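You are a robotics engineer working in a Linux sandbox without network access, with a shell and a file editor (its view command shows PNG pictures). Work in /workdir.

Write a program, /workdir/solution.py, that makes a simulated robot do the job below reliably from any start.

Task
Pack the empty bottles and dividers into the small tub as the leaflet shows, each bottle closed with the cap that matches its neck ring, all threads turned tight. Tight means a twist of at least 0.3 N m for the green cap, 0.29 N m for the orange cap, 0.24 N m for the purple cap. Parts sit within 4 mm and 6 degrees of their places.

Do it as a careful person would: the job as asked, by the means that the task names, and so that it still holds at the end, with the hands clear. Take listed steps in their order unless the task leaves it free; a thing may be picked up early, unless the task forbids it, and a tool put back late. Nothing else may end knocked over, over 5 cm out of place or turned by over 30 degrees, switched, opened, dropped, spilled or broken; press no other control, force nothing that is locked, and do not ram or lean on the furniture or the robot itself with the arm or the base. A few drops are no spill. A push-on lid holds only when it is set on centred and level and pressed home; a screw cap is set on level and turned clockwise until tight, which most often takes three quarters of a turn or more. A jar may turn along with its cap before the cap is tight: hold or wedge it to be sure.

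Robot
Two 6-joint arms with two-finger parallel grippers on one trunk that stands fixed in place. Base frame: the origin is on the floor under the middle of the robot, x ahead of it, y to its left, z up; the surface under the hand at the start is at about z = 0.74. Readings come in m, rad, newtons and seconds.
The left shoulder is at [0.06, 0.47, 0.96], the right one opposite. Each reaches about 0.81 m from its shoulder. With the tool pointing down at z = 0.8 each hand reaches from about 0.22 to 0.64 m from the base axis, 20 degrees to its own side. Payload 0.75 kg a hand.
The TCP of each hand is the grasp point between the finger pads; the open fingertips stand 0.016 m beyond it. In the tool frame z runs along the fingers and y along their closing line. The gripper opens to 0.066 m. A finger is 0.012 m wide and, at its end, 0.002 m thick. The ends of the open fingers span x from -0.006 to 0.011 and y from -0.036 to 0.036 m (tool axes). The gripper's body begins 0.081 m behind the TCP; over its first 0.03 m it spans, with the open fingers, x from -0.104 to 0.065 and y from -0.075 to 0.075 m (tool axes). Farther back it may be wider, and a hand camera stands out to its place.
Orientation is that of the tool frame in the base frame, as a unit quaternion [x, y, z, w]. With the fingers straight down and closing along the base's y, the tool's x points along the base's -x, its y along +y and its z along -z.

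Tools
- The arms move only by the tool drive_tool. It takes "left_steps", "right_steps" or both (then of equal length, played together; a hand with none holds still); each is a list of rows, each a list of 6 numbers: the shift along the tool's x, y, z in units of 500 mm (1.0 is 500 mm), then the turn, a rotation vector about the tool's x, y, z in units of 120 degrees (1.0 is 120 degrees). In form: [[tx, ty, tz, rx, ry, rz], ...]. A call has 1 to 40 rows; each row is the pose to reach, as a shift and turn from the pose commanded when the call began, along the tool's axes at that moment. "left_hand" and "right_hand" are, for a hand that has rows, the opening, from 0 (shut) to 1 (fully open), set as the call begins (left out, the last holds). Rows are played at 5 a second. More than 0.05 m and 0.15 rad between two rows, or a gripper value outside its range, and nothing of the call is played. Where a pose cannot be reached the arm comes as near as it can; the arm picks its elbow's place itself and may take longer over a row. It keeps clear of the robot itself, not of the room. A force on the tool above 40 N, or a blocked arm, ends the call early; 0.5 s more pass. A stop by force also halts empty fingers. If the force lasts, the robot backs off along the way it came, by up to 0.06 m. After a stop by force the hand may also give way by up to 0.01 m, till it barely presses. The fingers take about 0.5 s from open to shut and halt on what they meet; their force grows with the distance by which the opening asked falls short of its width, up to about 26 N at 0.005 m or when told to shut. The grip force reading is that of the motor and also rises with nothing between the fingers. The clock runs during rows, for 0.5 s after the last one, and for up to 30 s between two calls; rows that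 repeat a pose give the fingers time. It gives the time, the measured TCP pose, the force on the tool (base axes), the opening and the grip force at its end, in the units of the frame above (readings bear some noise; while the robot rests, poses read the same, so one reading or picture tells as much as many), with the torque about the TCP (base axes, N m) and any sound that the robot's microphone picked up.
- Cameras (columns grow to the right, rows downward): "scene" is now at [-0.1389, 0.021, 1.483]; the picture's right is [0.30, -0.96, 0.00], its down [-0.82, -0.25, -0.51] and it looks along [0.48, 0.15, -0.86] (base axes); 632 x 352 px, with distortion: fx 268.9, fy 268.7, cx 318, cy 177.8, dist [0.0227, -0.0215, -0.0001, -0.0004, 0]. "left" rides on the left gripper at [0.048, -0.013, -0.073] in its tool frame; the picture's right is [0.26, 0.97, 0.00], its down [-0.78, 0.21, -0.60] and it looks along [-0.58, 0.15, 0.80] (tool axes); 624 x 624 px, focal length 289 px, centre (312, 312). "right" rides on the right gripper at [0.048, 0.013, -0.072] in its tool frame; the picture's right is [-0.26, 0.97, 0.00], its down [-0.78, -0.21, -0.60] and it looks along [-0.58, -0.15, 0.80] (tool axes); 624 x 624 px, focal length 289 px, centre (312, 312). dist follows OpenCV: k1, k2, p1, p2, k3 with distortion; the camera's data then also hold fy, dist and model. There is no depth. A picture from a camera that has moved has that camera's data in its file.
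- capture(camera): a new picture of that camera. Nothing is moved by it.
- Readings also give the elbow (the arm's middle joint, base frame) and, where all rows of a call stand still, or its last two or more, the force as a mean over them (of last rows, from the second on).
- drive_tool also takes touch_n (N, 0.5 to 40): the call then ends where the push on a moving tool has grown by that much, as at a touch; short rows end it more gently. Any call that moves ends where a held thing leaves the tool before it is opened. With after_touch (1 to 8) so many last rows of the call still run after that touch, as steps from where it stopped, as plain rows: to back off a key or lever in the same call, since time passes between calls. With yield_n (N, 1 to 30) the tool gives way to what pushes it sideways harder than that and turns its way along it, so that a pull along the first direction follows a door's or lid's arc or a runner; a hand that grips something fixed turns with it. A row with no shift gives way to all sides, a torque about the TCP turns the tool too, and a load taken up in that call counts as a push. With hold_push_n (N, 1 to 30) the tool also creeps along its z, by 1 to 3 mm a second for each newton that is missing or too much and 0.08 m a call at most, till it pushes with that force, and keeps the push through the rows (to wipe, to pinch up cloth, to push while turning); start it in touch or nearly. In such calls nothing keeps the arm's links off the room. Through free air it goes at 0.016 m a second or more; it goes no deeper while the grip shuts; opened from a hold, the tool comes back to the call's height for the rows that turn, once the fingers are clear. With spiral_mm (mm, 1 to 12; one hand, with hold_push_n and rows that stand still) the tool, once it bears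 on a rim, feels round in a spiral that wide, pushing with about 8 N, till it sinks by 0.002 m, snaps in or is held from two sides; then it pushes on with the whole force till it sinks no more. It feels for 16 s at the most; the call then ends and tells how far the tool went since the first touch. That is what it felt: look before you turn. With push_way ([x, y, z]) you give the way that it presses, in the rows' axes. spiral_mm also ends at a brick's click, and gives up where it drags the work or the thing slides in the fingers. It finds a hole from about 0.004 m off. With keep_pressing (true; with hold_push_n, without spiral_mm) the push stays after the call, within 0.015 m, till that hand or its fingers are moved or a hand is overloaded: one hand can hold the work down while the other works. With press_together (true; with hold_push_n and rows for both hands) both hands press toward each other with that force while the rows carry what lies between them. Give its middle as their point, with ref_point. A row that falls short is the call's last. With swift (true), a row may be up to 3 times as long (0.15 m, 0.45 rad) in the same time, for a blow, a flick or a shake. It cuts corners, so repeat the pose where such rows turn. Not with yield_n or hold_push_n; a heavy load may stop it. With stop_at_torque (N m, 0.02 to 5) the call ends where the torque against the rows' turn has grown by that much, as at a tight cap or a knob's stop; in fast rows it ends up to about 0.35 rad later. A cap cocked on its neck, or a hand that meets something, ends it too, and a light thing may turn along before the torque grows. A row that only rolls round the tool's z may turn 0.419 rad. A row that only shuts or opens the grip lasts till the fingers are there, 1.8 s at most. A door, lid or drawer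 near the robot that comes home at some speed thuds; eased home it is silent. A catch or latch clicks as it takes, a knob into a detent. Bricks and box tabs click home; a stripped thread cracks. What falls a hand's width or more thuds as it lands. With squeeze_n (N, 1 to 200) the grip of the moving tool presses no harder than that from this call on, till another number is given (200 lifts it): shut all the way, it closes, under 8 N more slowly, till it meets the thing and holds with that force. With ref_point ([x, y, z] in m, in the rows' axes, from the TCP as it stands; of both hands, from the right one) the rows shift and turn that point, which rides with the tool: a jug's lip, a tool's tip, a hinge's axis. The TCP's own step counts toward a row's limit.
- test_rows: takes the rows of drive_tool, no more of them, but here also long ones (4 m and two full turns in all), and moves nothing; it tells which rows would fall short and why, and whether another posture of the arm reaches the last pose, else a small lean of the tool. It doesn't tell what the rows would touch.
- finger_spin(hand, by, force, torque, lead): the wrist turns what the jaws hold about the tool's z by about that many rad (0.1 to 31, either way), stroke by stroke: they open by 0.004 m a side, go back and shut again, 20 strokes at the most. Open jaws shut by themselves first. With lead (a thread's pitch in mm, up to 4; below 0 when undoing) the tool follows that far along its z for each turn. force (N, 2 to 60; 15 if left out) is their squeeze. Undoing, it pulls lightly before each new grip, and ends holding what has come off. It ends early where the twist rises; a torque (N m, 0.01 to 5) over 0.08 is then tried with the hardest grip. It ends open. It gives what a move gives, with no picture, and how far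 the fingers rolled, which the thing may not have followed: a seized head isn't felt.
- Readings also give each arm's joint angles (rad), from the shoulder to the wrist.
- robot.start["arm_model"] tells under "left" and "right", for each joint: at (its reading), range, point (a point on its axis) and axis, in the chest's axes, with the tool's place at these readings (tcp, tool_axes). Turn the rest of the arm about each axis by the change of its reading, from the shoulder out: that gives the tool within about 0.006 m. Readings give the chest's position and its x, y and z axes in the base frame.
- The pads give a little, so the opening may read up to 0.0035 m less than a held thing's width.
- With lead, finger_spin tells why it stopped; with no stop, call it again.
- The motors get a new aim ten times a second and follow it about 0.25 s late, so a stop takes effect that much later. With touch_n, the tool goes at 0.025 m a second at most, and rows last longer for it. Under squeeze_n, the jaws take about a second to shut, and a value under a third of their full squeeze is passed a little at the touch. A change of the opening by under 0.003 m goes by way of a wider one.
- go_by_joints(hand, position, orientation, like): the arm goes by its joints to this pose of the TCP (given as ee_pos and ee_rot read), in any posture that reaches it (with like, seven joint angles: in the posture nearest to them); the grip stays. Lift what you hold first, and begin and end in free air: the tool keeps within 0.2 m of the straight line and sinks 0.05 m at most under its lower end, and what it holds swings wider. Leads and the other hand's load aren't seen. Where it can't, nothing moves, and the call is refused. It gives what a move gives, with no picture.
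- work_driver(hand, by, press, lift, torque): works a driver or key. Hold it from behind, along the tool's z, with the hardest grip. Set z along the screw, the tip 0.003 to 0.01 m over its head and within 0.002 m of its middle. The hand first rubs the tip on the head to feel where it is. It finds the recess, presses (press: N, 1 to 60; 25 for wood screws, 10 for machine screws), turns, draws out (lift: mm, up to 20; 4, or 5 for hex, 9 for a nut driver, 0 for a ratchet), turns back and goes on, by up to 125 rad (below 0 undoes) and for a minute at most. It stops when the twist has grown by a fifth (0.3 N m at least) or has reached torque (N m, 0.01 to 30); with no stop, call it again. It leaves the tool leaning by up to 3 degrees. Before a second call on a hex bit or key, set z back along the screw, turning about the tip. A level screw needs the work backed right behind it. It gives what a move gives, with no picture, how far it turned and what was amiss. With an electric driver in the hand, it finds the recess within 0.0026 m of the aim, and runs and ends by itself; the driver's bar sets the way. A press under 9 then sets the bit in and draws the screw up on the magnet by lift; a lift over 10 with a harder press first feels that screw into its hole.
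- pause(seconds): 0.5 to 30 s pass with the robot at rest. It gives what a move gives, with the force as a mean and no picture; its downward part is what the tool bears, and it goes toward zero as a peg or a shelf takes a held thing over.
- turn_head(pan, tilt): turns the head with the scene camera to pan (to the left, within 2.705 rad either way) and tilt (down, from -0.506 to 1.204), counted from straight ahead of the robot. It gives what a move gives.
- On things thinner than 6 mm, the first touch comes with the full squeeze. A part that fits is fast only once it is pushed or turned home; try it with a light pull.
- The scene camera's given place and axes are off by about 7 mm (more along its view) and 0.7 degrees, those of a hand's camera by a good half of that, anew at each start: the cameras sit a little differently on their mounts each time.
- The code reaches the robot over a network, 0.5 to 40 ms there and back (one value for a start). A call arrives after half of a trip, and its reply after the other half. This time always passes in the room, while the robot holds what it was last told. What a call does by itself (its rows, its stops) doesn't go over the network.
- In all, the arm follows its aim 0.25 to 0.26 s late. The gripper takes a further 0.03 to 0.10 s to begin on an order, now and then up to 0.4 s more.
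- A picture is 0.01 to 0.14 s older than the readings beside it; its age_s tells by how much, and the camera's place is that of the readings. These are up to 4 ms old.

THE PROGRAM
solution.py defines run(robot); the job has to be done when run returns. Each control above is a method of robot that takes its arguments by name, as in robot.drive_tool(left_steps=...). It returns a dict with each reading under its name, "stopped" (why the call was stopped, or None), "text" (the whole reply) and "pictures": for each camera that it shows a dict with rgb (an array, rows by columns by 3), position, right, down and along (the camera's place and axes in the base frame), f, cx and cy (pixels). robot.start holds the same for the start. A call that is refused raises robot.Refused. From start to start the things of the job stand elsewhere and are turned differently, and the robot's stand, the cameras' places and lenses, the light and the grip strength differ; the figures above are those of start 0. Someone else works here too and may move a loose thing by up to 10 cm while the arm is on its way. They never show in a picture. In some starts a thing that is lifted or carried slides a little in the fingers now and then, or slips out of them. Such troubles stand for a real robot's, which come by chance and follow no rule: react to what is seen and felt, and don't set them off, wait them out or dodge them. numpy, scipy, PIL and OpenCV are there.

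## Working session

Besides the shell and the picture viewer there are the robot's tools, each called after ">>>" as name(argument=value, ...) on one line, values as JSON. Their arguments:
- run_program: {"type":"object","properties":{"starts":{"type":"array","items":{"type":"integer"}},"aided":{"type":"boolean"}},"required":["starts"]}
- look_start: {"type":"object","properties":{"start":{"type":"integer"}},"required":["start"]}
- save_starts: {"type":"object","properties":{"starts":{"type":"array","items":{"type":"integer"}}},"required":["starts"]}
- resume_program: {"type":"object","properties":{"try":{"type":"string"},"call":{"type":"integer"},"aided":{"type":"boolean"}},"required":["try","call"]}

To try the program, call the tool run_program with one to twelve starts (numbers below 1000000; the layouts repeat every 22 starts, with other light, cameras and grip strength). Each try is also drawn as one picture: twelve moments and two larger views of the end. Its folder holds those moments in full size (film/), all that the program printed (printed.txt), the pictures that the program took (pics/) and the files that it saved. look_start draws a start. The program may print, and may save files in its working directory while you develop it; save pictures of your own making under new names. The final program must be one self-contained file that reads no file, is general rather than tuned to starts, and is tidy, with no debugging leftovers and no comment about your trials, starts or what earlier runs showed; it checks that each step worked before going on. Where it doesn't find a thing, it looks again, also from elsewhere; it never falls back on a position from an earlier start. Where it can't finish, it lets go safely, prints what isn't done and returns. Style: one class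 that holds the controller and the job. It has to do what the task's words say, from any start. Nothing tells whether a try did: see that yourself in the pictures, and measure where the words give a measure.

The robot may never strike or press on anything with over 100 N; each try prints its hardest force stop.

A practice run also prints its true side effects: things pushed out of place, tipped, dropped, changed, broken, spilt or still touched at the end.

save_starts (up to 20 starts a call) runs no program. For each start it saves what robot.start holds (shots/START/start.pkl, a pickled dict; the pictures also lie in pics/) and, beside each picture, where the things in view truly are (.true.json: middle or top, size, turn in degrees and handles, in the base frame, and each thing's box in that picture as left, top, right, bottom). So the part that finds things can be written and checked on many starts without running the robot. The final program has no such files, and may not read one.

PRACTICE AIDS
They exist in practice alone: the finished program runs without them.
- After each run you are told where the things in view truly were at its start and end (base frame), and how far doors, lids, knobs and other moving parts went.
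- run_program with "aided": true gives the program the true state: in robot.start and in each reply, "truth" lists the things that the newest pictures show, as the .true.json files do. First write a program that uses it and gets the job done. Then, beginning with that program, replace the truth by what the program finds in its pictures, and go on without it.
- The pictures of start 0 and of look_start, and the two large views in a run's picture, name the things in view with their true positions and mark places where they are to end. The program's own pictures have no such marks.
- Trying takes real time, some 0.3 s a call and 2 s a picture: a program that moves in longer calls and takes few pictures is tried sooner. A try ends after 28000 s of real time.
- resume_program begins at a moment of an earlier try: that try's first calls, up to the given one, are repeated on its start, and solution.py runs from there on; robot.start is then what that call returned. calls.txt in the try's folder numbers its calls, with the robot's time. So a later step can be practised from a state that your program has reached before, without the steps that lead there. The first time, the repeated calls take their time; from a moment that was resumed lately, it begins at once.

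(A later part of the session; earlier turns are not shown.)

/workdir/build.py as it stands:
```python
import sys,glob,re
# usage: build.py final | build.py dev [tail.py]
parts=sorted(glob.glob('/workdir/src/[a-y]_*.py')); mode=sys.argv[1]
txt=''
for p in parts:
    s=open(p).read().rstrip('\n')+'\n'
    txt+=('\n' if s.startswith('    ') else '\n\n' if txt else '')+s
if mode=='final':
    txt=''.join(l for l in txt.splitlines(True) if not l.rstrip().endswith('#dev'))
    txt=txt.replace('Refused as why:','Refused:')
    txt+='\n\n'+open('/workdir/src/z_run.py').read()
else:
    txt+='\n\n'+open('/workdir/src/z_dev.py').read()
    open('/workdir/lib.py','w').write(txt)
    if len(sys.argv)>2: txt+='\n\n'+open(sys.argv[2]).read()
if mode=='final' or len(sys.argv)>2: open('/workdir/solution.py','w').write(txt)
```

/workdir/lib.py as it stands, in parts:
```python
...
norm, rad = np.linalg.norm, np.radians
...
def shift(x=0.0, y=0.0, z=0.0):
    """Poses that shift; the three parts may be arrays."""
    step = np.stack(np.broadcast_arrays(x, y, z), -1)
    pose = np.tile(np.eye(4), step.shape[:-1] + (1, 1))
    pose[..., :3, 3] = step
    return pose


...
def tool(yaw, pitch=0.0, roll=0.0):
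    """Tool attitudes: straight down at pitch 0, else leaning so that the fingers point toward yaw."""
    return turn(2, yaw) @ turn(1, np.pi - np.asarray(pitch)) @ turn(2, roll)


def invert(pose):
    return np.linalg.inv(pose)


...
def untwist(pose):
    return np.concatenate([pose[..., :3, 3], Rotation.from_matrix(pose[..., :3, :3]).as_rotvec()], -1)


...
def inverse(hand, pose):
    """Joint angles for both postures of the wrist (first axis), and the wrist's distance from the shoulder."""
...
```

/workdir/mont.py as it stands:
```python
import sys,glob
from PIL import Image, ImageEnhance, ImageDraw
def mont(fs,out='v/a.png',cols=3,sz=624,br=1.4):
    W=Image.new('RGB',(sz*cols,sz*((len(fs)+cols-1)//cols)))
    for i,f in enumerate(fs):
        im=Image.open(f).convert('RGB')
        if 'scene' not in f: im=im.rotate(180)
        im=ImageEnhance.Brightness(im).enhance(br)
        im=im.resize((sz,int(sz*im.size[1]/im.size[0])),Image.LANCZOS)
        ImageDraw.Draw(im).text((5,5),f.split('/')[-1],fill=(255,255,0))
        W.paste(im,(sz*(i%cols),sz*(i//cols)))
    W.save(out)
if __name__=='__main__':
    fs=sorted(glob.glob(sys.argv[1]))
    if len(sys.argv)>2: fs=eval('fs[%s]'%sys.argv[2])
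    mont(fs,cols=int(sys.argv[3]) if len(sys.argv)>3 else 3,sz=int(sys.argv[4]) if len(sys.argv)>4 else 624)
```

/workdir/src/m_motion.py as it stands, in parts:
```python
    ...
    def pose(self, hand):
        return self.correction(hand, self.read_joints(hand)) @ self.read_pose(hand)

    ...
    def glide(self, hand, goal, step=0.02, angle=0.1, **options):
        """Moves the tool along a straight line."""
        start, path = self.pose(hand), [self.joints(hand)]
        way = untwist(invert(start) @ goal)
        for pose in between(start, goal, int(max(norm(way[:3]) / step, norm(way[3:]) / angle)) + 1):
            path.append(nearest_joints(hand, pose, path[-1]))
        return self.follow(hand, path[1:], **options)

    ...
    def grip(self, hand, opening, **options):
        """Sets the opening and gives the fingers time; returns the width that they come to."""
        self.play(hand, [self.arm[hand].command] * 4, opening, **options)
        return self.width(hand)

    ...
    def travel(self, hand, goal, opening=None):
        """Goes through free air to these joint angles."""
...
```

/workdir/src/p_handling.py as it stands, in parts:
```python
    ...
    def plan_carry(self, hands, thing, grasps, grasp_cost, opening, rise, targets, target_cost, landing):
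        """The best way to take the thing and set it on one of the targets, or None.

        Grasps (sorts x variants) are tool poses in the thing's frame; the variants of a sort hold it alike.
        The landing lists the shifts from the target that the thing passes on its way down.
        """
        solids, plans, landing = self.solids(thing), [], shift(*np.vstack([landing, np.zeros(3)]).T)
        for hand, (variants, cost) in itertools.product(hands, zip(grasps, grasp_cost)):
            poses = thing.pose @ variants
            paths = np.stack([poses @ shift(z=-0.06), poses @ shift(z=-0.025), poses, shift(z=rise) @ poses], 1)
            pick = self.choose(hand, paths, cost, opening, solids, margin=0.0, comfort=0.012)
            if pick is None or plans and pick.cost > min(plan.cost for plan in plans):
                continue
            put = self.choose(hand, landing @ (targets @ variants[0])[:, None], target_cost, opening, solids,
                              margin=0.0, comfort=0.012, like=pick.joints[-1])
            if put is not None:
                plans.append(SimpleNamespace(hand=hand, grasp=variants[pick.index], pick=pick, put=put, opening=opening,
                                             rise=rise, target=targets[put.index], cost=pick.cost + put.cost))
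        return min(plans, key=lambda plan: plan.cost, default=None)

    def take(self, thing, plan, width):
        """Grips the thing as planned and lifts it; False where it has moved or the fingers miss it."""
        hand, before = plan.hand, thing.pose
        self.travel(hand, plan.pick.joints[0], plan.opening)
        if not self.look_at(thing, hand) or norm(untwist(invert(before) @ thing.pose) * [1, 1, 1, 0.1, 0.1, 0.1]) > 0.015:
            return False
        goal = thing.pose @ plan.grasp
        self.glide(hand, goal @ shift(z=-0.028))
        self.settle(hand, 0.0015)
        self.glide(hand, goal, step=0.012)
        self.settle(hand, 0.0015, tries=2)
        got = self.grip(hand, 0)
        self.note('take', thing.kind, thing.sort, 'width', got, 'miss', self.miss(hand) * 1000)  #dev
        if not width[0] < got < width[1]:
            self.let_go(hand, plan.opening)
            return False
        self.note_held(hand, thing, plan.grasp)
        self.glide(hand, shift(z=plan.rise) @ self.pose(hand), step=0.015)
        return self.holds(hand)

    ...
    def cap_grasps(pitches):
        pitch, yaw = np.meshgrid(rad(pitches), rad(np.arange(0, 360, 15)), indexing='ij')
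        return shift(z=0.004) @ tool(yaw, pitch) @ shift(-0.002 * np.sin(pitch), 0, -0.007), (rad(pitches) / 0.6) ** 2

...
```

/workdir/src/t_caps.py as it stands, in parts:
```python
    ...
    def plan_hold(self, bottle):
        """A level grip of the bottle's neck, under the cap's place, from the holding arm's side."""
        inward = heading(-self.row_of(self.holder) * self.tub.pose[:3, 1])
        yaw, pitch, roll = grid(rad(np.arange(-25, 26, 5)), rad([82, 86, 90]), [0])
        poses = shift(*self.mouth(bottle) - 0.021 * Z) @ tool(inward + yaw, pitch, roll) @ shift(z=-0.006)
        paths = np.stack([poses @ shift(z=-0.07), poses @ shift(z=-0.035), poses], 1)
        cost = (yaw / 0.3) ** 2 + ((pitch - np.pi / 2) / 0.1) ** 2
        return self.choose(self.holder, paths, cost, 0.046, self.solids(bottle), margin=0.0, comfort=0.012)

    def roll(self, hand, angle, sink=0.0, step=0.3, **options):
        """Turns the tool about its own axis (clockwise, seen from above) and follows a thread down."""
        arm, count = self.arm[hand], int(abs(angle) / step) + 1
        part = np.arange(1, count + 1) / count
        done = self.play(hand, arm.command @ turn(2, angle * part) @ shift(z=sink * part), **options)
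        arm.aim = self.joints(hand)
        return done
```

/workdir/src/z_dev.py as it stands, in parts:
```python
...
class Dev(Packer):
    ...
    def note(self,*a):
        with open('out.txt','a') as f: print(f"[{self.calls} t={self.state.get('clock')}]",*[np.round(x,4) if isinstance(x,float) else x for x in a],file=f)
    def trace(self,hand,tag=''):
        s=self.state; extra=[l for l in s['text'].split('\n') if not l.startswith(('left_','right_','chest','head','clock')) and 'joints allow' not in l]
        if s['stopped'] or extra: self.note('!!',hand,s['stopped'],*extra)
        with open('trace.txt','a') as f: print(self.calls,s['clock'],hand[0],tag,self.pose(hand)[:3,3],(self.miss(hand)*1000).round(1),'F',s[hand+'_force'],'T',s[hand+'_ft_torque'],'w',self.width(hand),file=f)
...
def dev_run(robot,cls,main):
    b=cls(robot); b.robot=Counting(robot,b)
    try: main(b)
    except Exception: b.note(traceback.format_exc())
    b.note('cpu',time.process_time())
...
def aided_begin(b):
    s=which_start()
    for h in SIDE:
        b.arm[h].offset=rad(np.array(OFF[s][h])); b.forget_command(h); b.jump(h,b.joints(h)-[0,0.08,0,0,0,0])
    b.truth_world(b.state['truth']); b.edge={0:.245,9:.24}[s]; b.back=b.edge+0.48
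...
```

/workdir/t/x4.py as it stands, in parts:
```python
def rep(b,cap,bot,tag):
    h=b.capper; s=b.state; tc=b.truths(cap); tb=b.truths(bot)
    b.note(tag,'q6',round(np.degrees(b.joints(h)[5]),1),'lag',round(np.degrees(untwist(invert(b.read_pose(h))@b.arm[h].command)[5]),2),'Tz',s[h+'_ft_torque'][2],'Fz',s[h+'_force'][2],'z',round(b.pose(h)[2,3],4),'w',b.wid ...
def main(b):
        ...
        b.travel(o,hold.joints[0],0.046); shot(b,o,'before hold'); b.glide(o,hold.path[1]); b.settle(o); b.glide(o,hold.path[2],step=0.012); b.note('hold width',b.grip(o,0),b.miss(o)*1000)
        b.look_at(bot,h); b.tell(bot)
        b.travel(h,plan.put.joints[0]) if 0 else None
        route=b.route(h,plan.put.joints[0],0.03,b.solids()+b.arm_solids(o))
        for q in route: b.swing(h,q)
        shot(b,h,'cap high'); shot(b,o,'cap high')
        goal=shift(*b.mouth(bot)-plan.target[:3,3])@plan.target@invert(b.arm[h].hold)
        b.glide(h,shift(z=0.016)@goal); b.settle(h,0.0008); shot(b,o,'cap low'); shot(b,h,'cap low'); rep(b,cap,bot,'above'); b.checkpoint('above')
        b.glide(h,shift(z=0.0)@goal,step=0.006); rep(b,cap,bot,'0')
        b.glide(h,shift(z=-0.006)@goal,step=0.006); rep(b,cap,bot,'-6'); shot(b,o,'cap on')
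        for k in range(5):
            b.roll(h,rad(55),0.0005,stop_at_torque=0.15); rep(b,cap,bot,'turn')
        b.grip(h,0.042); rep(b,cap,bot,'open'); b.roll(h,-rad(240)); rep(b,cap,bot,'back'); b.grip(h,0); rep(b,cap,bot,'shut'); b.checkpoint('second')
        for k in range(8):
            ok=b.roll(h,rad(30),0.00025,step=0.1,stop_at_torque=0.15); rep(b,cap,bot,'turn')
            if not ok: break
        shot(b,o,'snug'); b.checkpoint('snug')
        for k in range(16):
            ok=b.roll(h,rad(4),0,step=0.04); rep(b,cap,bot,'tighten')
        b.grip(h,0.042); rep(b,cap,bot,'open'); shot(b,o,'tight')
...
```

```bash
cd /workdir && ls runs | tail -1; cat runs/018*/out.txt | sed 's/truth  //; s/ tub \[ 0.*//' | grep -v shot | cut -c1-230
```

```text
018_start9
[318 t=541.8] [[ 0.9315  0.0748  1.6362  0.      1.4306 -2.4719]
 [ 0.9315  0.1319  1.8027  0.      1.2069 -2.4719]]
[327 t=554.2] take cap green width 0.0299 miss [ 2.5189  0.0685  1.1374 -0.1376 -6.8161  5.9286]
[329 t=556.5] [[ 1.2945  0.6669  1.8765  0.193  -0.9813 -0.1082]
 [ 1.2817  0.7348  1.7185  0.1898 -0.8914 -0.1201]
 [ 1.2708  0.8116  1.5456  0.1915 -0.7956 -0.1348]] 0.8389 0.0148
[339 t=569.6] hold width 0.0239 [-1.2216  0.2295 -1.9426  3.3775  8.1075 -1.9607]
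[339 t=569.6] small lime bottle [0.287, -0.166, 0.838] yaw -25.0 tilt 0 in tub [-67.1  33.5  98. ]
[351 t=585.3] above q6 23.3 lag 0.2 Tz -0.01 Fz 4.9 z 0.958 w 0.0299 cap [0.286, -0.169, 0.947] 177.0 0 bot [0.287, -0.167, 0.838] -25.0 0 holder Tz 0.06
[351 t=585.3] checkpoint above call 351
[352 t=587.0] 0 q6 23.2 lag -0.24 Tz -0.07 Fz 21.9 z 0.9498 w 0.0299 cap [0.289, -0.167, 0.939] 177.0 1 bot [0.289, -0.167, 0.838] -25.0 1 holder Tz -0.05
[353 t=588.5] -6 q6 23.4 lag -0.35 Tz -0.09 Fz 26.8 z 0.9491 w 0.0299 cap [0.29, -0.166, 0.938] 177.0 4 bot [0.29, -0.167, 0.838] -24.0 2 holder Tz -0.07
[355 t=592.3] turn q6 77.4 lag 0.56 Tz 0.11 Fz 18.8 z 0.9416 w 0.0299 cap [0.289, -0.167, 0.931] 124.0 0 bot [0.288, -0.167, 0.838] -25.0 0 holder Tz -0.03
[356 t=594.5] turn q6 132.9 lag 0.11 Tz 0.08 Fz 19.4 z 0.941 w 0.0299 cap [0.29, -0.166, 0.931] 68.0 0 bot [0.289, -0.167, 0.838] -25.0 0 holder Tz -0.02
[357 t=596.4] !! right None right hand out of reach, approached as far as the arm can: row 7 (row 7: joint 6 at its end (1 is at the shoulder); short by 0.001 m and 0.07 rad)
[357 t=596.4] turn q6 176.9 lag -0.0 Tz 0.08 Fz 15.1 z 0.9407 w 0.0299 cap [0.291, -0.166, 0.93] 24.0 1 bot [0.29, -0.167, 0.838] -24.0 1 holder Tz -0.06
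[358 t=597.2] !! right None right hand out of reach, approached as far as the arm can: row 1 (row 1: joint 6 at its end (1 is at the shoulder); short by 0.001 m and 0.105 rad)
[358 t=597.2] turn q6 177.2 lag -0.0 Tz 0.11 Fz 17.9 z 0.9407 w 0.0299 cap [0.291, -0.166, 0.93] 24.0 1 bot [0.29, -0.166, 0.838] -24.0 1 holder Tz -0.09
[359 t=597.9] !! right None right hand out of reach, approached as far as the arm can: row 1 (row 1: joint 6 at its end (1 is at the shoulder); short by 0.002 m and 0.105 rad)
[359 t=597.9] turn q6 177.2 lag -0.0 Tz 0.02 Fz 12.6 z 0.9406 w 0.0299 cap [0.291, -0.166, 0.93] 23.0 1 bot [0.29, -0.166, 0.838] -24.0 1 holder Tz -0.05
[360 t=600.7] open q6 177.0 lag 0.0 Tz 0.04 Fz 0.4 z 0.9408 w 0.0416 cap [0.29, -0.166, 0.931] 23.0 0 bot [0.29, -0.167, 0.838] -24.0 0 holder Tz -0.04
[361 t=604.3] !! right stopped in row 16 (right hand): the arm was blocked (hand on the other arm); the commanded pose is now the measured one stops so far: 1 stopped in row 16 (right hand): the arm was blocked (hand on the other 
[361 t=604.3] back q6 110.3 lag 0.0 Tz -0.41 Fz -0.2 z 0.9412 w 0.0426 cap [0.285, -0.171, 0.931] 15.0 2 bot [0.283, -0.17, 0.838] -20.0 1 holder Tz 0.42
[362 t=610.4] !! right None stops so far: 1
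[362 t=610.4] shut q6 112.0 lag -2.12 Tz -0.92 Fz -0.8 z 0.9414 w 0.0407 cap [0.285, -0.172, 0.931] 7.0 2 bot [0.283, -0.17, 0.839] -20.0 2 holder Tz 1.02
[362 t=610.4] checkpoint second call 362
[363 t=612.2] !! right None stops so far: 1
[363 t=612.2] turn q6 137.9 lag 2.41 Tz 0.14 Fz 2.7 z 0.942 w 0.0124 cap [0.277, -0.177, 0.931] -99.0 5 bot [0.274, -0.17, 0.84] -22.0 5 holder Tz -0.12
[364 t=613.3] !! right stopped in row 4 (right hand): the torque grew by the amount asked; the commanded pose is now the measured one stops so far: 1 stopped in row 4 (right hand): the torque grew by the amount asked; the commande
[364 t=613.3] turn q6 144.0 lag 0.0 Tz 0.08 Fz 1.7 z 0.9419 w 0.0129 cap [0.278, -0.176, 0.931] -99.0 5 bot [0.274, -0.17, 0.839] -22.0 5 holder Tz 0.02
[365 t=613.3] checkpoint snug call 365
[366 t=614.3] !! right None stops so far: 1
[366 t=614.3] tighten q6 145.4 lag 2.7 Tz 0.59 Fz 0.7 z 0.9419 w 0.0126 cap [0.278, -0.176, 0.931] -99.0 5 bot [0.274, -0.17, 0.839] -22.0 5 holder Tz -0.41
[367 t=615.5] !! right None stops so far: 1
[367 t=615.5] tighten q6 150.1 lag 2.0 Tz 0.42 Fz 2.7 z 0.9421 w 0.0133 cap [0.279, -0.176, 0.931] -99.0 5 bot [0.274, -0.17, 0.84] -22.0 5 holder Tz -0.38
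[368 t=616.4] !! right None stops so far: 1
[368 t=616.4] tighten q6 153.8 lag 2.43 Tz 0.43 Fz -2.1 z 0.942 w 0.0136 cap [0.279, -0.176, 0.931] -99.0 5 bot [0.275, -0.17, 0.84] -22.0 5 holder Tz -0.37
[369 t=617.4] !! right None stops so far: 1
[369 t=617.4] tighten q6 157.5 lag 2.75 Tz 0.42 Fz 2.8 z 0.942 w 0.0138 cap [0.28, -0.176, 0.931] -99.0 5 bot [0.275, -0.17, 0.84] -22.0 5 holder Tz -0.37
[370 t=618.3] !! right None stops so far: 1
[370 t=618.3] tighten q6 161.7 lag 2.67 Tz 0.43 Fz 3.4 z 0.9419 w 0.014 cap [0.28, -0.176, 0.931] -99.0 5 bot [0.275, -0.17, 0.84] -22.0 5 holder Tz -0.33
[371 t=619.2] !! right None stops so far: 1
[371 t=619.2] tighten q6 165.8 lag 2.47 Tz 0.45 Fz 1.3 z 0.9419 w 0.014 cap [0.281, -0.175, 0.931] -99.0 5 bot [0.275, -0.169, 0.84] -22.0 5 holder Tz -0.46
[372 t=620.2] !! right None stops so far: 1
[372 t=620.2] tighten q6 168.8 lag 3.57 Tz 0.73 Fz 3.0 z 0.9418 w 0.0138 cap [0.281, -0.175, 0.931] -98.0 5 bot [0.276, -0.169, 0.84] -22.0 5 holder Tz -0.52
[373 t=621.1] !! right None stops so far: 1
[373 t=621.1] tighten q6 172.7 lag 3.75 Tz 0.79 Fz 3.2 z 0.9419 w 0.0131 cap [0.281, -0.176, 0.931] -94.0 5 bot [0.276, -0.169, 0.839] -22.0 5 holder Tz -0.66
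[374 t=622.1] !! right None stops so far: 1
[374 t=622.1] tighten q6 174.0 lag 6.41 Tz 0.93 Fz 2.2 z 0.9419 w 0.0126 cap [0.28, -0.176, 0.931] -91.0 5 bot [0.276, -0.17, 0.839] -22.0 5 holder Tz -0.7
[375 t=623.0] !! right None right hand out of reach, approached as far as the arm can: row 2 (row 2: joint 6 at its end (1 is at the shoulder); short by 0.002 m and 0.052 rad) stops so far: 1
[375 t=623.0] tighten q6 174.2 lag 0.0 Tz 0.9 Fz 8.7 z 0.9419 w 0.0126 cap [0.28, -0.176, 0.931] -90.0 5 bot [0.276, -0.17, 0.839] -22.0 5 holder Tz -0.89
[376 t=623.9] !! right None right hand out of reach, approached as far as the arm can: row 2 (row 2: joint 6 at its end (1 is at the shoulder); short by 0.002 m and 0.052 rad) stops so far: 1
[376 t=623.9] tighten q6 174.2 lag -0.0 Tz 0.98 Fz 6.4 z 0.942 w 0.0124 cap [0.28, -0.177, 0.93] -89.0 5 bot [0.276, -0.17, 0.839] -22.0 5 holder Tz -0.97
[377 t=624.9] !! right None right hand out of reach, approached as far as the arm can: row 2 (row 2: joint 6 at its end (1 is at the shoulder); short by 0.002 m and 0.052 rad) stops so far: 1
[377 t=624.9] tighten q6 174.1 lag 0.0 Tz 0.96 Fz 4.5 z 0.9422 w 0.0124 cap [0.281, -0.177, 0.93] -89.0 5 bot [0.276, -0.17, 0.839] -22.0 5 holder Tz -0.82
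[378 t=625.8] !! right None right hand out of reach, approached as far as the arm can: row 2 (row 2: joint 6 at its end (1 is at the shoulder); short by 0.002 m and 0.052 rad) stops so far: 1
[378 t=625.8] tighten q6 174.1 lag -0.0 Tz 1.08 Fz 7.5 z 0.9422 w 0.0124 cap [0.281, -0.177, 0.93] -89.0 5 bot [0.276, -0.17, 0.839] -22.0 5 holder Tz -0.99
[379 t=626.8] !! right None right hand out of reach, approached as far as the arm can: row 2 (row 2: joint 6 at its end (1 is at the shoulder); short by 0.002 m and 0.052 rad) stops so far: 1
[379 t=626.8] tighten q6 174.1 lag 0.0 Tz 0.92 Fz 3.4 z 0.9424 w 0.0124 cap [0.281, -0.177, 0.93] -89.0 5 bot [0.277, -0.17, 0.839] -22.0 5 holder Tz -0.93
[380 t=627.7] !! right None right hand out of reach, approached as far as the arm can: row 2 (row 2: joint 6 at its end (1 is at the shoulder); short by 0.001 m and 0.052 rad) stops so far: 1
[380 t=627.7] tighten q6 174.0 lag -0.0 Tz 1.04 Fz 2.5 z 0.9426 w 0.0124 cap [0.281, -0.177, 0.931] -89.0 5 bot [0.277, -0.17, 0.839] -22.0 5 holder Tz -0.99
[381 t=628.8] !! right None right hand out of reach, approached as far as the arm can: row 2 (row 2: joint 6 at its end (1 is at the shoulder); short by 0.002 m and 0.052 rad) stops so far: 1
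[381 t=628.8] tighten q6 173.9 lag -0.0 Tz 1.07 Fz 4.3 z 0.9427 w 0.0124 cap [0.281, -0.177, 0.931] -89.0 5 bot [0.277, -0.17, 0.839] -22.0 5 holder Tz -1.05
[382 t=630.4] !! right None stops so far: 1
[382 t=630.4] open q6 177.0 lag -5.03 Tz 0.11 Fz 4.6 z 0.9428 w 0.043 cap [0.283, -0.177, 0.931] -112.0 5 bot [0.28, -0.17, 0.84] -23.0 5 holder Tz -0.12
[383 t=630.4] cpu 1.6241
```

```bash
cd /workdir && ls runs/018_start9/pics/*.png | tail -12; grep shot runs/018_start9/out.txt; python3 mont.py 'runs/018_start9/pics/*t.png' '-8:-2' 3 624; sed -n '20,32p' runs/018_start9/trace.txt | cut -c1-150
```

```text
runs/018_start9/pics/365_right.png
runs/018_start9/pics/376_right.png
runs/018_start9/pics/384_left.png
runs/018_start9/pics/390_right.png
runs/018_start9/pics/391_left.png
runs/018_start9/pics/398_left.png
runs/018_start9/pics/399_right.png
runs/018_start9/pics/402_left.png
runs/018_start9/pics/414_left.png
runs/018_start9/pics/433_left.png
[329 t=556.5] shot 33 right cap lifted
[336 t=565.1] shot 34 left before hold
[342 t=573.9] shot 35 right cap high
[343 t=573.9] shot 36 left cap high
[350 t=585.3] shot 37 left cap low
[351 t=585.3] shot 38 right cap low
[354 t=588.5] shot 39 left cap on
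[365 t=613.3] shot 40 left snug
[383 t=630.4] shot 41 left tight
340 571.8 r  [ 0.3383 -0.3463  0.9624] [-0.1 -0.5 -0.8  0.4  1.3 -1.9] F [-0.9, -1.3, -8.4] T [0.04, -0.31, -0.01] w 0.0299
341 573.9 r  [ 0.286  -0.1674  1.0132] [-0.   1.4 -0.2  0.8 -6.8  0.9] F [-7.5, -11.2, -5.4] T [0.2, -0.25, -0.04] w 0.0299
344 579.0 r  [ 0.2884 -0.1656  0.9747] [  -0.9   -0.1  -16.9   -0.1   -1.3 -896.8] F [2.7, 2.6, 4.7] T [-0.2, 0.26, 0.02] w 0.0299
345 581.5 r  [ 0.2878 -0.1658  0.9561] [-0.4  0.1  1.8 -0.2  2.4 -2.8] F [2.8, 3.4, 4.7] T [-0.2, 0.25, 0.02] w 0.0299
346 582.5 r  [ 0.2872 -0.1666  0.9576] [ 0.3  0.9  0.3  2.3  0.9 -2.8] F [0.6, -1.3, -8.8] T [0.23, -0.19, 0.02] w 0.0299
347 583.4 r  [ 0.2869 -0.1658  0.9588] [ 0.6  0.1 -0.9 -2.   1.8  0.9] F [-0.2, -0.8, -6.0] T [-0.14, -0.02, 0.04] w 0.0299
348 584.4 r  [ 0.2875 -0.1656  0.9594] [-0.  -0.1 -1.5 -1.6 -0.2  2.8] F [-5.2, -6.2, -1.5] T [-0.14, 0.02, -0.02] w 0.0299
349 585.3 r  [ 0.2877 -0.1653  0.958 ] [-0.3 -0.4 -0.1 -1.5 -0.1  2.8] F [1.2, 2.1, 4.9] T [-0.06, 0.06, -0.01] w 0.0299
352 587.0 r  [ 0.2905 -0.164   0.9498] [ -3.   -1.7  -7.9 -13.1  11.2   3. ] F [3.3, 4.0, 21.9] T [-0.3, 0.14, -0.07] w 0.0299
353 588.5 r  [ 0.2918 -0.1632  0.9491] [ -4.3  -2.5 -13.3 -27.   24.    3.1] F [3.8, 3.6, 26.8] T [-0.4, 0.08, -0.09] w 0.0299
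355 592.3 r  [ 0.2905 -0.166   0.9416] [ -3.    0.3  -5.7 -17.4   7.7 947.1] F [3.7, 1.7, 18.8] T [-0.6, 0.03, 0.11] w 0.0299
356 594.5 r  [ 0.2897 -0.1668  0.941 ] [  0.8   0.6   0.6  -8.7  -9.6 967.9] F [2.0, -0.9, 19.4] T [-0.45, 0.43, 0.08] w 0.0299
357 596.4 r  [ 0.2893 -0.1661  0.9407] [ -0.   -0.4   0.3 -12.   -9.1 770.4] F [-1.2, -2.5, 15.1] T [-0.44, 0.08, 0.08] w 0.0299
```

View /workdir/v/a.png

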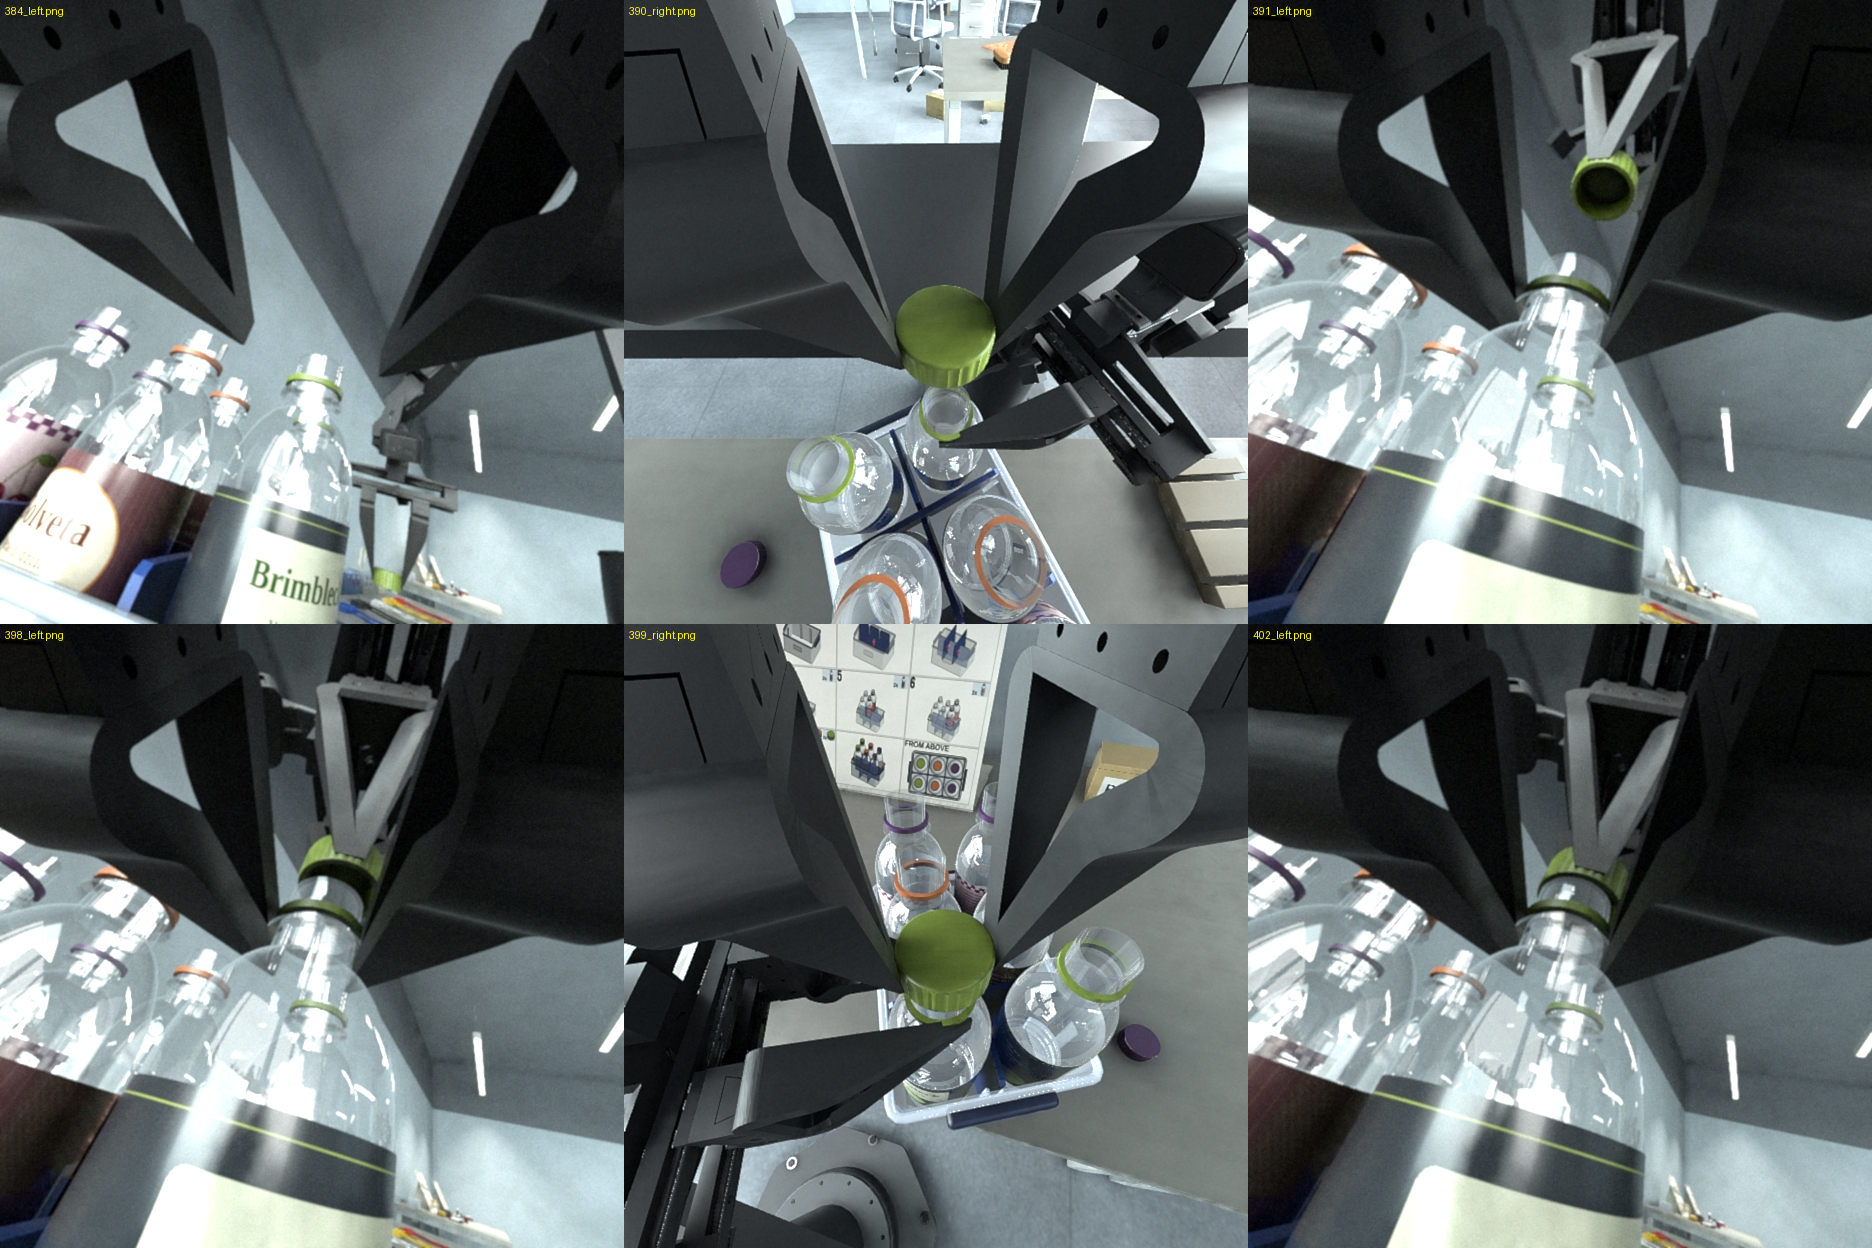

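```bash
cd /workdir && python3 - <<'EOF'
p='src/p_handling.py'; s=open(p).read()
s=s.replace("""SimpleNamespace(hand=hand, grasp=variants[pick.index], pick=pick, put=put, opening=opening,
                                             rise=rise,""","""SimpleNamespace(hand=hand, grasp=variants[0], spin=variants[pick.index] @ invert(variants[0]),
                                             pick=pick, put=put, opening=opening, rise=rise,""")
s=s.replace("        goal = thing.pose @ plan.grasp\n","        thing.pose = thing.pose @ plan.spin\n        goal = thing.pose @ plan.grasp\n")
s=s.replace("return shift(z=0.004) @ tool(yaw, pitch) @ shift(-0.002 * np.sin(pitch), 0, -0.007)","return shift(z=0.004) @ tool(yaw, pitch) @ shift(-0.002 * np.sin(pitch), 0, -0.009)")
open(p,'w').write(s)
p='src/t_caps.py'; s=open(p).read()
s=s.replace("rad([82, 86, 90]), [0])","rad([86, 90, 94]), [np.pi])").replace("- 0.021 * Z) @ tool(inward + yaw, pitch, roll) @ shift(z=-0.006)","- 0.027 * Z) @ tool(inward + yaw, pitch, roll) @ shift(z=-0.007)")
open(p,'w').write(s)
p='t/x4.py'; s=open(p).read()
s=s.replace("b.glide(h,shift(z=0.0)@goal,step=0.006); rep(b,cap,bot,'0')\n        b.glide(h,shift(z=-0.006)@goal,step=0.006); rep(b,cap,bot,'-6')","b.glide(h,shift(z=0.002)@goal,step=0.006); rep(b,cap,bot,'2')\n        b.glide(h,shift(z=-0.004)@goal,step=0.006); rep(b,cap,bot,'-4')")
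s=s.replace("b.roll(h,rad(55),0.0005,stop_at_torque=0.15); rep(b,cap,bot,'turn')","b.roll(h,rad(58),0.0005,stop_at_torque=0.15); rep(b,cap,bot,'turn')")
s=s.replace("b.grip(h,0.042); rep(b,cap,bot,'open'); b.roll(h,-rad(240));","b.grip(h,0.040); b.glide(h,shift(z=0.002)@b.pose(h)); rep(b,cap,bot,'open'); b.roll(h,-rad(270));")
s=s.replace("b.note('!!'","b.note('!!'")
open(p,'w').write(s)
p='src/z_dev.py'; s=open(p).read()
s=s.replace("and 'joints allow' not in l]","and 'joints allow' not in l and not l.startswith(('stops so far','stopped in'))]")
open(p,'w').write(s)
EOF
python3 build.py dev t/x4.py
```

```text
(no output)
```

>>> resume_program(try="runs/017_start9", call=318, aided=true)

```text
start 9: the program ran to its end; ended at 569 s after 17 calls; force stops 0; side effects: empty lime1/cap is still touched; picture: runs/019_start9/film.png
truly, at the start (base frame, m): small tub middle [0.574, 0.025, 0.785], turned 9.0 degrees; long divider middle [0.373, 0.09, 0.796], turned -88.0 degrees; short divider middle [0.301, 0.087, 0.796], turned -88.0 degrees; short divider middle [0.337, 0.088, 0.796], turned -88.0 degrees; small lime bottle middle [0.507, 0.222, 0.767], turned 91.0 degrees; small lime bottle middle [0.521, -0.353, 0.767], turned 90.0 degrees; small peach bottle middle [0.592, -0.265, 0.767], turned -88.0 degrees; small peach bottle middle [0.541, 0.432, 0.767], turned -92.0 degrees; small cherry bottle middle [0.534, 0.326, 0.767], turned 91.0 degrees; small cherry bottle middle [0.557, -0.119, 0.767], turned 97.0 degrees; green cap middle [0.304, -0.26, 0.747], turned -92.0 degrees; green cap middle [0.311, 0.206, 0.747], turned -86.0 degrees; orange cap middle [0.368, 0.363, 0.747], turned -86.0 degrees; orange cap middle [0.295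, -0.118, 0.747], turned -95.0 degrees; purple cap middle [0.366, -0.343, 0.747], turned -90.0 degrees; purple cap middle [0.314, 0.316, 0.747], turned -84.0 degrees
truly, at the end (base frame, m): small tub middle [0.362, -0.168, 0.785], turned 25.0 degrees; long divider middle [0.362, -0.169, 0.792], turned -155.0 degrees; short divider middle [0.332, -0.183, 0.792], turned -65.0 degrees; short divider middle [0.391, -0.155, 0.792], turned -65.0 degrees; small lime bottle middle [0.286, -0.166, 0.838], turned -25.0 degrees; small lime bottle middle [0.316, -0.229, 0.838], turned 78.0 degrees; small peach bottle middle [0.371, -0.197, 0.838], turned 130.0 degrees; small peach bottle middle [0.351, -0.14, 0.838], turned -80.0 degrees; small cherry bottle middle [0.405, -0.113, 0.838], turned -68.0 degrees; small cherry bottle middle [0.432, -0.173, 0.838], turned 121.0 degrees; green cap middle [0.322, -0.495, 0.841], turned -90.0 degrees; orange cap middle [0.376, -0.496, 0.747], turned -91.0 degrees; purple cap middle [0.366, -0.343, 0.747], turned -90.0 degrees; slotted block middle [0.337, 0.088, 0.752], turned -88.0 degrees
```

```bash
cd /workdir && cat runs/019*/out.txt | sed 's/truth  //; s/ tub \[ 0.*//' | grep -v shot | cut -c1-190
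```

```text
[318 t=541.8] [[ 0.9315  0.0739  1.6306  0.      1.4371 -2.4719]
 [ 0.9315  0.1296  1.7987  0.      1.2132 -2.4719]]
[327 t=554.2] take cap green width 0.0301 miss [ 0.716  -0.014   0.6228  2.1754 -3.651   3.1191]
[329 t=556.4] [[ 1.3532  0.6917  1.8528 -2.7766  1.005  -0.202 ]
 [ 1.3292  0.7573  1.6983 -2.7833  0.9168 -0.224 ]
 [ 1.3086  0.832   1.5285 -2.7813  0.8228 -0.2509]] 1.1795 0.0177
[333 t=567.5] !! left None left hand out of reach, approached as far as the arm can: row 7 (row 7: the arm would meet the robot's body; short by 0.025 m and 0.14 rad)
[334 t=568.2] !! left None left hand out of reach, approached as far as the arm can: row 1 (row 1: the arm would meet the robot's body; short by 0.004 m and 0.017 rad)
[335 t=568.9] !! left None left hand out of reach, approached as far as the arm can: row 1 (row 1: the arm would meet the robot's body; short by 0.005 m and 0.017 rad)
[335 t=568.9] Traceback (most recent call last):
  File "solution.py", line 952, in dev_run
    try: main(b)
         ~~~~^^^
  File "solution.py", line 986, in main
    ~~~~~~~~^^^^^^^^^^^^^^^^^^^^^^^^
  File "solution.py", line 519, in travel
    raise RuntimeError('the %s arm did not get where it should' % hand)
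RuntimeError: the left arm did not get where it should

[335 t=568.9] cpu 0.8484
```

```bash
cd /workdir && tail -7 runs/019_start9/trace.txt | cut -c1-150; ls runs/019_start9/film | tail -4; python3 -c "
import pickle
r=pickle.load(open('shots/9/start.pkl','rb'))
print({k:v for k,v in r.items() if k not in('pictures','text','arm_model')}.keys())
"
```

```text
328 556.4 r  [ 0.3187 -0.4949  0.8512] [-0.4 -0.1 -1.4 -4.3  2.6 -2.3] F [-1.4, 0.6, -9.1] T [-0.08, -0.28, 0.0] w 0.0301
330 560.0 l  [0.3418 0.0864 0.8165] [  35.    45.5   23.2  446.2 -433.9 -755.3] F [9.1, -11.1, -6.7] T [-0.21, -0.11, 0.09] w 0.046
331 562.0 l  [0.377  0.1312 0.8405] [-0.2  0.7 -0.7  0.5 -3.2  1.6] F [8.0, -10.6, -5.2] T [-0.39, -0.02, -0.11] w 0.046
332 565.5 l  [0.3835 0.0078 0.9021] [-136.  -107.1    2.9  431.6 -617.2 -745.9] F [2.5, -0.5, 4.3] T [-0.01, 0.36, -0.15] w 0.046
333 567.5 l  [ 0.2907 -0.0794  0.9102] [ -43.2  -19.9   -5.2   89.8 -157.7 -192.9] F [0.9, -2.3, 5.7] T [0.24, 0.34, -0.09] w 0.046
334 568.2 l  [ 0.2904 -0.0794  0.9099] [ -42.9  -19.9   -4.9   88.5 -156.9 -191.5] F [1.4, -4.3, 3.2] T [0.31, 0.23, -0.12] w 0.046
335 568.9 l  [ 0.29   -0.0792  0.9093] [ -42.5  -20.1   -4.3   88.5 -157.  -191.5] F [1.3, -4.0, 4.6] T [0.26, 0.26, -0.13] w 0.046
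08_569s.png
09_569s.png
10_569s.png
11_569s.png
dict_keys(['stopped', 'clock', 'left_ee_pos', 'left_ee_rot', 'left_force', 'left_ft_torque', 'left_gripper_width', 'left_grip_force', 'left_joint angles', 'left_elbow', 'right_ee_pos', 'right_ee_rot', 'right_force', 'right_ft_torque', 'right_gripper_width', 'right_grip_force', 'right_joint angles', 'right_elbow', 'chest position', 'chest axes', 'head pan, tilt'])
```

View /workdir/runs/019_start9/film.png

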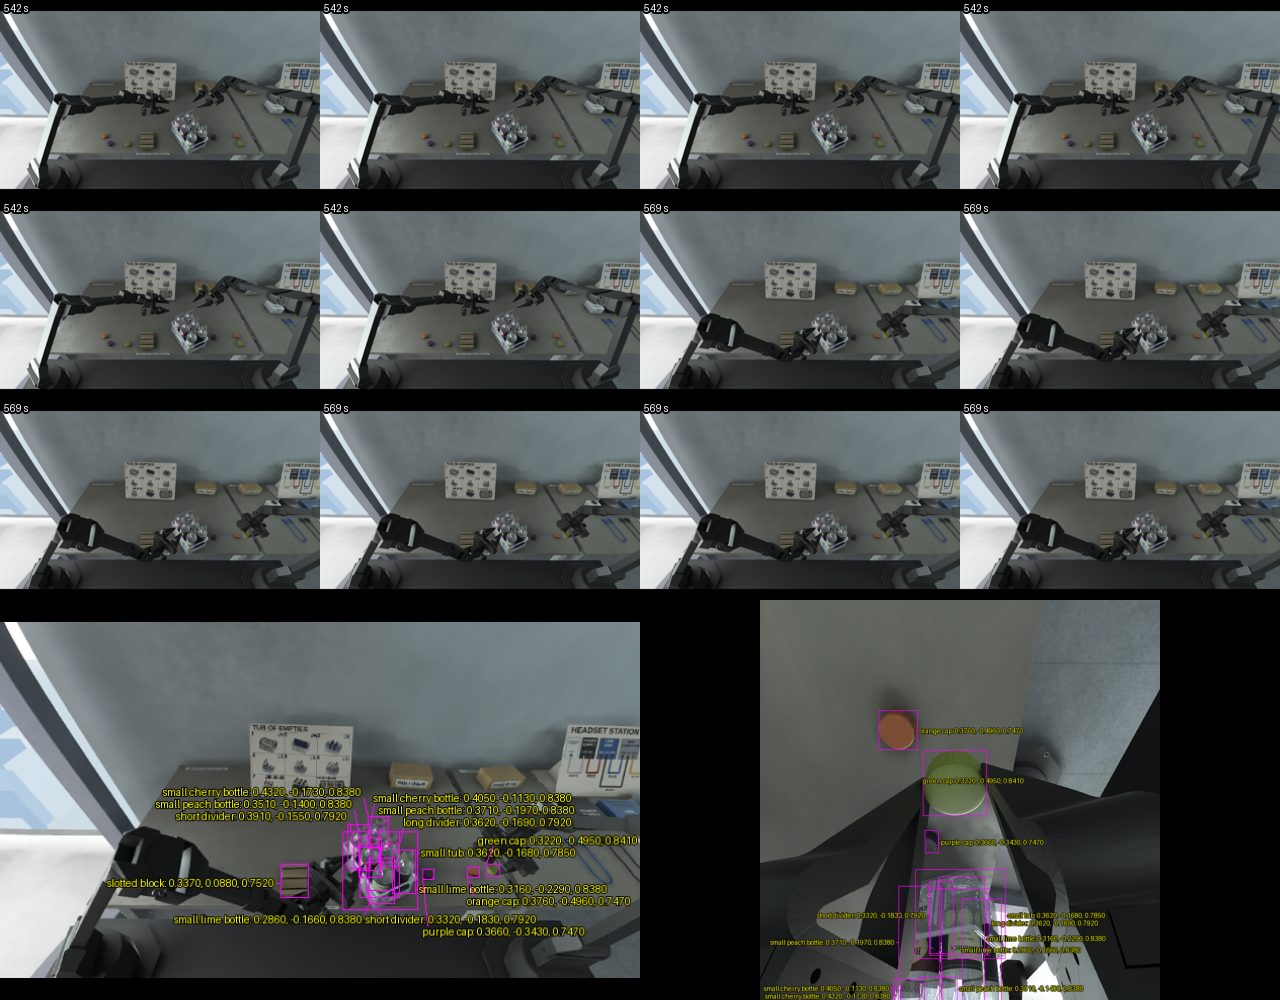

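```bash
cd /workdir && cat > t/x5.py <<'EOF'
def main(b):
    aided_begin(b); h='left'
    for y in (0.0,0.15):
        P=shift(0.14,y,0.97)@tool(0,0)
        b.travel(h,inverse(h,P)[0][0],0.0)
        def ok(T):
            st=untwist(invert(b.arm[h].command)@T)/np.repeat([0.5,rad(120)],3)
            r=b.robot.test_rows(left_steps=[st.tolist()]); return 'body' not in r['text'],r['text']
        b.note(ok(shift(0.14,y,0.75)@tool(0,0))[1][:500])
        for x in (0.05,0.12,0.16,0.17,0.18,0.19,0.2,0.21,0.22):
            lo,hi=0.7,0.9
            for _ in range(6):
                m=(lo+hi)/2
                if ok(shift(x,y,m)@tool(0,0))[0]: hi=m
                else: lo=m
            b.note(y,x,hi)
def run(robot): dev_run(robot,Truthful,main)
EOF
python3 build.py dev t/x5.py
```

```text
(no output)
```

>>> run_program(starts=[9], aided=true)

```text
start 9: the program ran to its end; ended at 10 s after 114 calls; force stops 0; side effects: none; picture: runs/020_start9/film.png
truly, at the start (base frame, m): small tub middle [0.574, 0.025, 0.785], turned 9.0 degrees; long divider middle [0.373, 0.09, 0.796], turned -88.0 degrees; short divider middle [0.301, 0.087, 0.796], turned -88.0 degrees; short divider middle [0.337, 0.088, 0.796], turned -88.0 degrees; small lime bottle middle [0.507, 0.222, 0.767], turned 91.0 degrees; small lime bottle middle [0.521, -0.353, 0.767], turned 90.0 degrees; small peach bottle middle [0.592, -0.265, 0.767], turned -88.0 degrees; small peach bottle middle [0.541, 0.432, 0.767], turned -92.0 degrees; small cherry bottle middle [0.534, 0.326, 0.767], turned 91.0 degrees; small cherry bottle middle [0.557, -0.119, 0.767], turned 97.0 degrees; green cap middle [0.304, -0.26, 0.747], turned -92.0 degrees; green cap middle [0.311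, 0.206, 0.747], turned -86.0 degrees; orange cap middle [0.368, 0.363, 0.747], turned -86.0 degrees; orange cap middle [0.295, -0.118, 0.747], turned -95.0 degrees; purple cap middle [0.366, -0.343, 0.747], turned -90.0 degrees; purple cap middle [0.314, 0.316, 0.747], turned -84.0 degrees
truly, at the end (base frame, m): small tub middle [0.574, 0.025, 0.785], turned 9.0 degrees; long divider middle [0.373, 0.09, 0.796], turned -88.0 degrees; short divider middle [0.301, 0.087, 0.796], turned -88.0 degrees; short divider middle [0.337, 0.088, 0.796], turned -88.0 degrees; small lime bottle middle [0.507, 0.222, 0.767], turned 91.0 degrees; small lime bottle middle [0.521, -0.353, 0.767], turned 90.0 degrees; small peach bottle middle [0.592, -0.265, 0.767], turned -88.0 degrees; small peach bottle middle [0.541, 0.432, 0.767], turned -92.0 degrees; small cherry bottle middle [0.534, 0.326, 0.767], turned 91.0 degrees; small cherry bottle middle [0.557, -0.119, 0.767], turned 97.0 degrees; green cap middle [0.304, -0.26, 0.747], turned -92.0 degrees; green cap middle [0.311, 0.206, 0.747], turned -86.0 degrees; orange cap middle [0.368, 0.363, 0.747], turned -86.0 degrees; orange cap middle [0.295, -0.118, 0.747], turned -95.0 degrees; purple cap middle [0.366, -0.343, 0.747], turned -90.0 degrees; purple cap middle [0.314, 0.316, 0.747], turned -84.0 degrees
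```

```bash
cd /workdir && cat runs/020*/out.txt | cut -c1-300
```

```text
[4 t=4.3] left hand would fall short: row 1 (row 1: the arm would meet the robot's body; short by 0.104 m and 0.017 rad; no clear posture reaches the last pose from here)
[10 t=4.3] 0.0 0.05 0.8531
[16 t=4.3] 0.0 0.12 0.8531
[22 t=4.3] 0.0 0.16 0.8531
[28 t=4.3] 0.0 0.17 0.8531
[34 t=4.3] 0.0 0.18 0.8531
[40 t=4.3] 0.0 0.19 0.8438
[46 t=4.3] 0.0 0.2 0.8125
[52 t=4.3] 0.0 0.21 0.7875
[58 t=4.3] 0.0 0.22 0.7656
[60 t=8.2] left hand would fall short: row 1 (row 1: the arm would meet the robot's body; short by 0.104 m and 0.035 rad; no clear posture reaches the last pose from here)
[66 t=8.2] 0.15 0.05 0.8531
[72 t=8.2] 0.15 0.12 0.8531
[78 t=8.2] 0.15 0.16 0.8531
[84 t=8.2] 0.15 0.17 0.8531
[90 t=8.2] 0.15 0.18 0.8531
[96 t=8.2] 0.15 0.19 0.8438
[102 t=8.2] 0.15 0.2 0.8094
[108 t=8.2] 0.15 0.21 0.7844
[114 t=8.2] 0.15 0.22 0.7656
[114 t=8.2] cpu 0.6884
```

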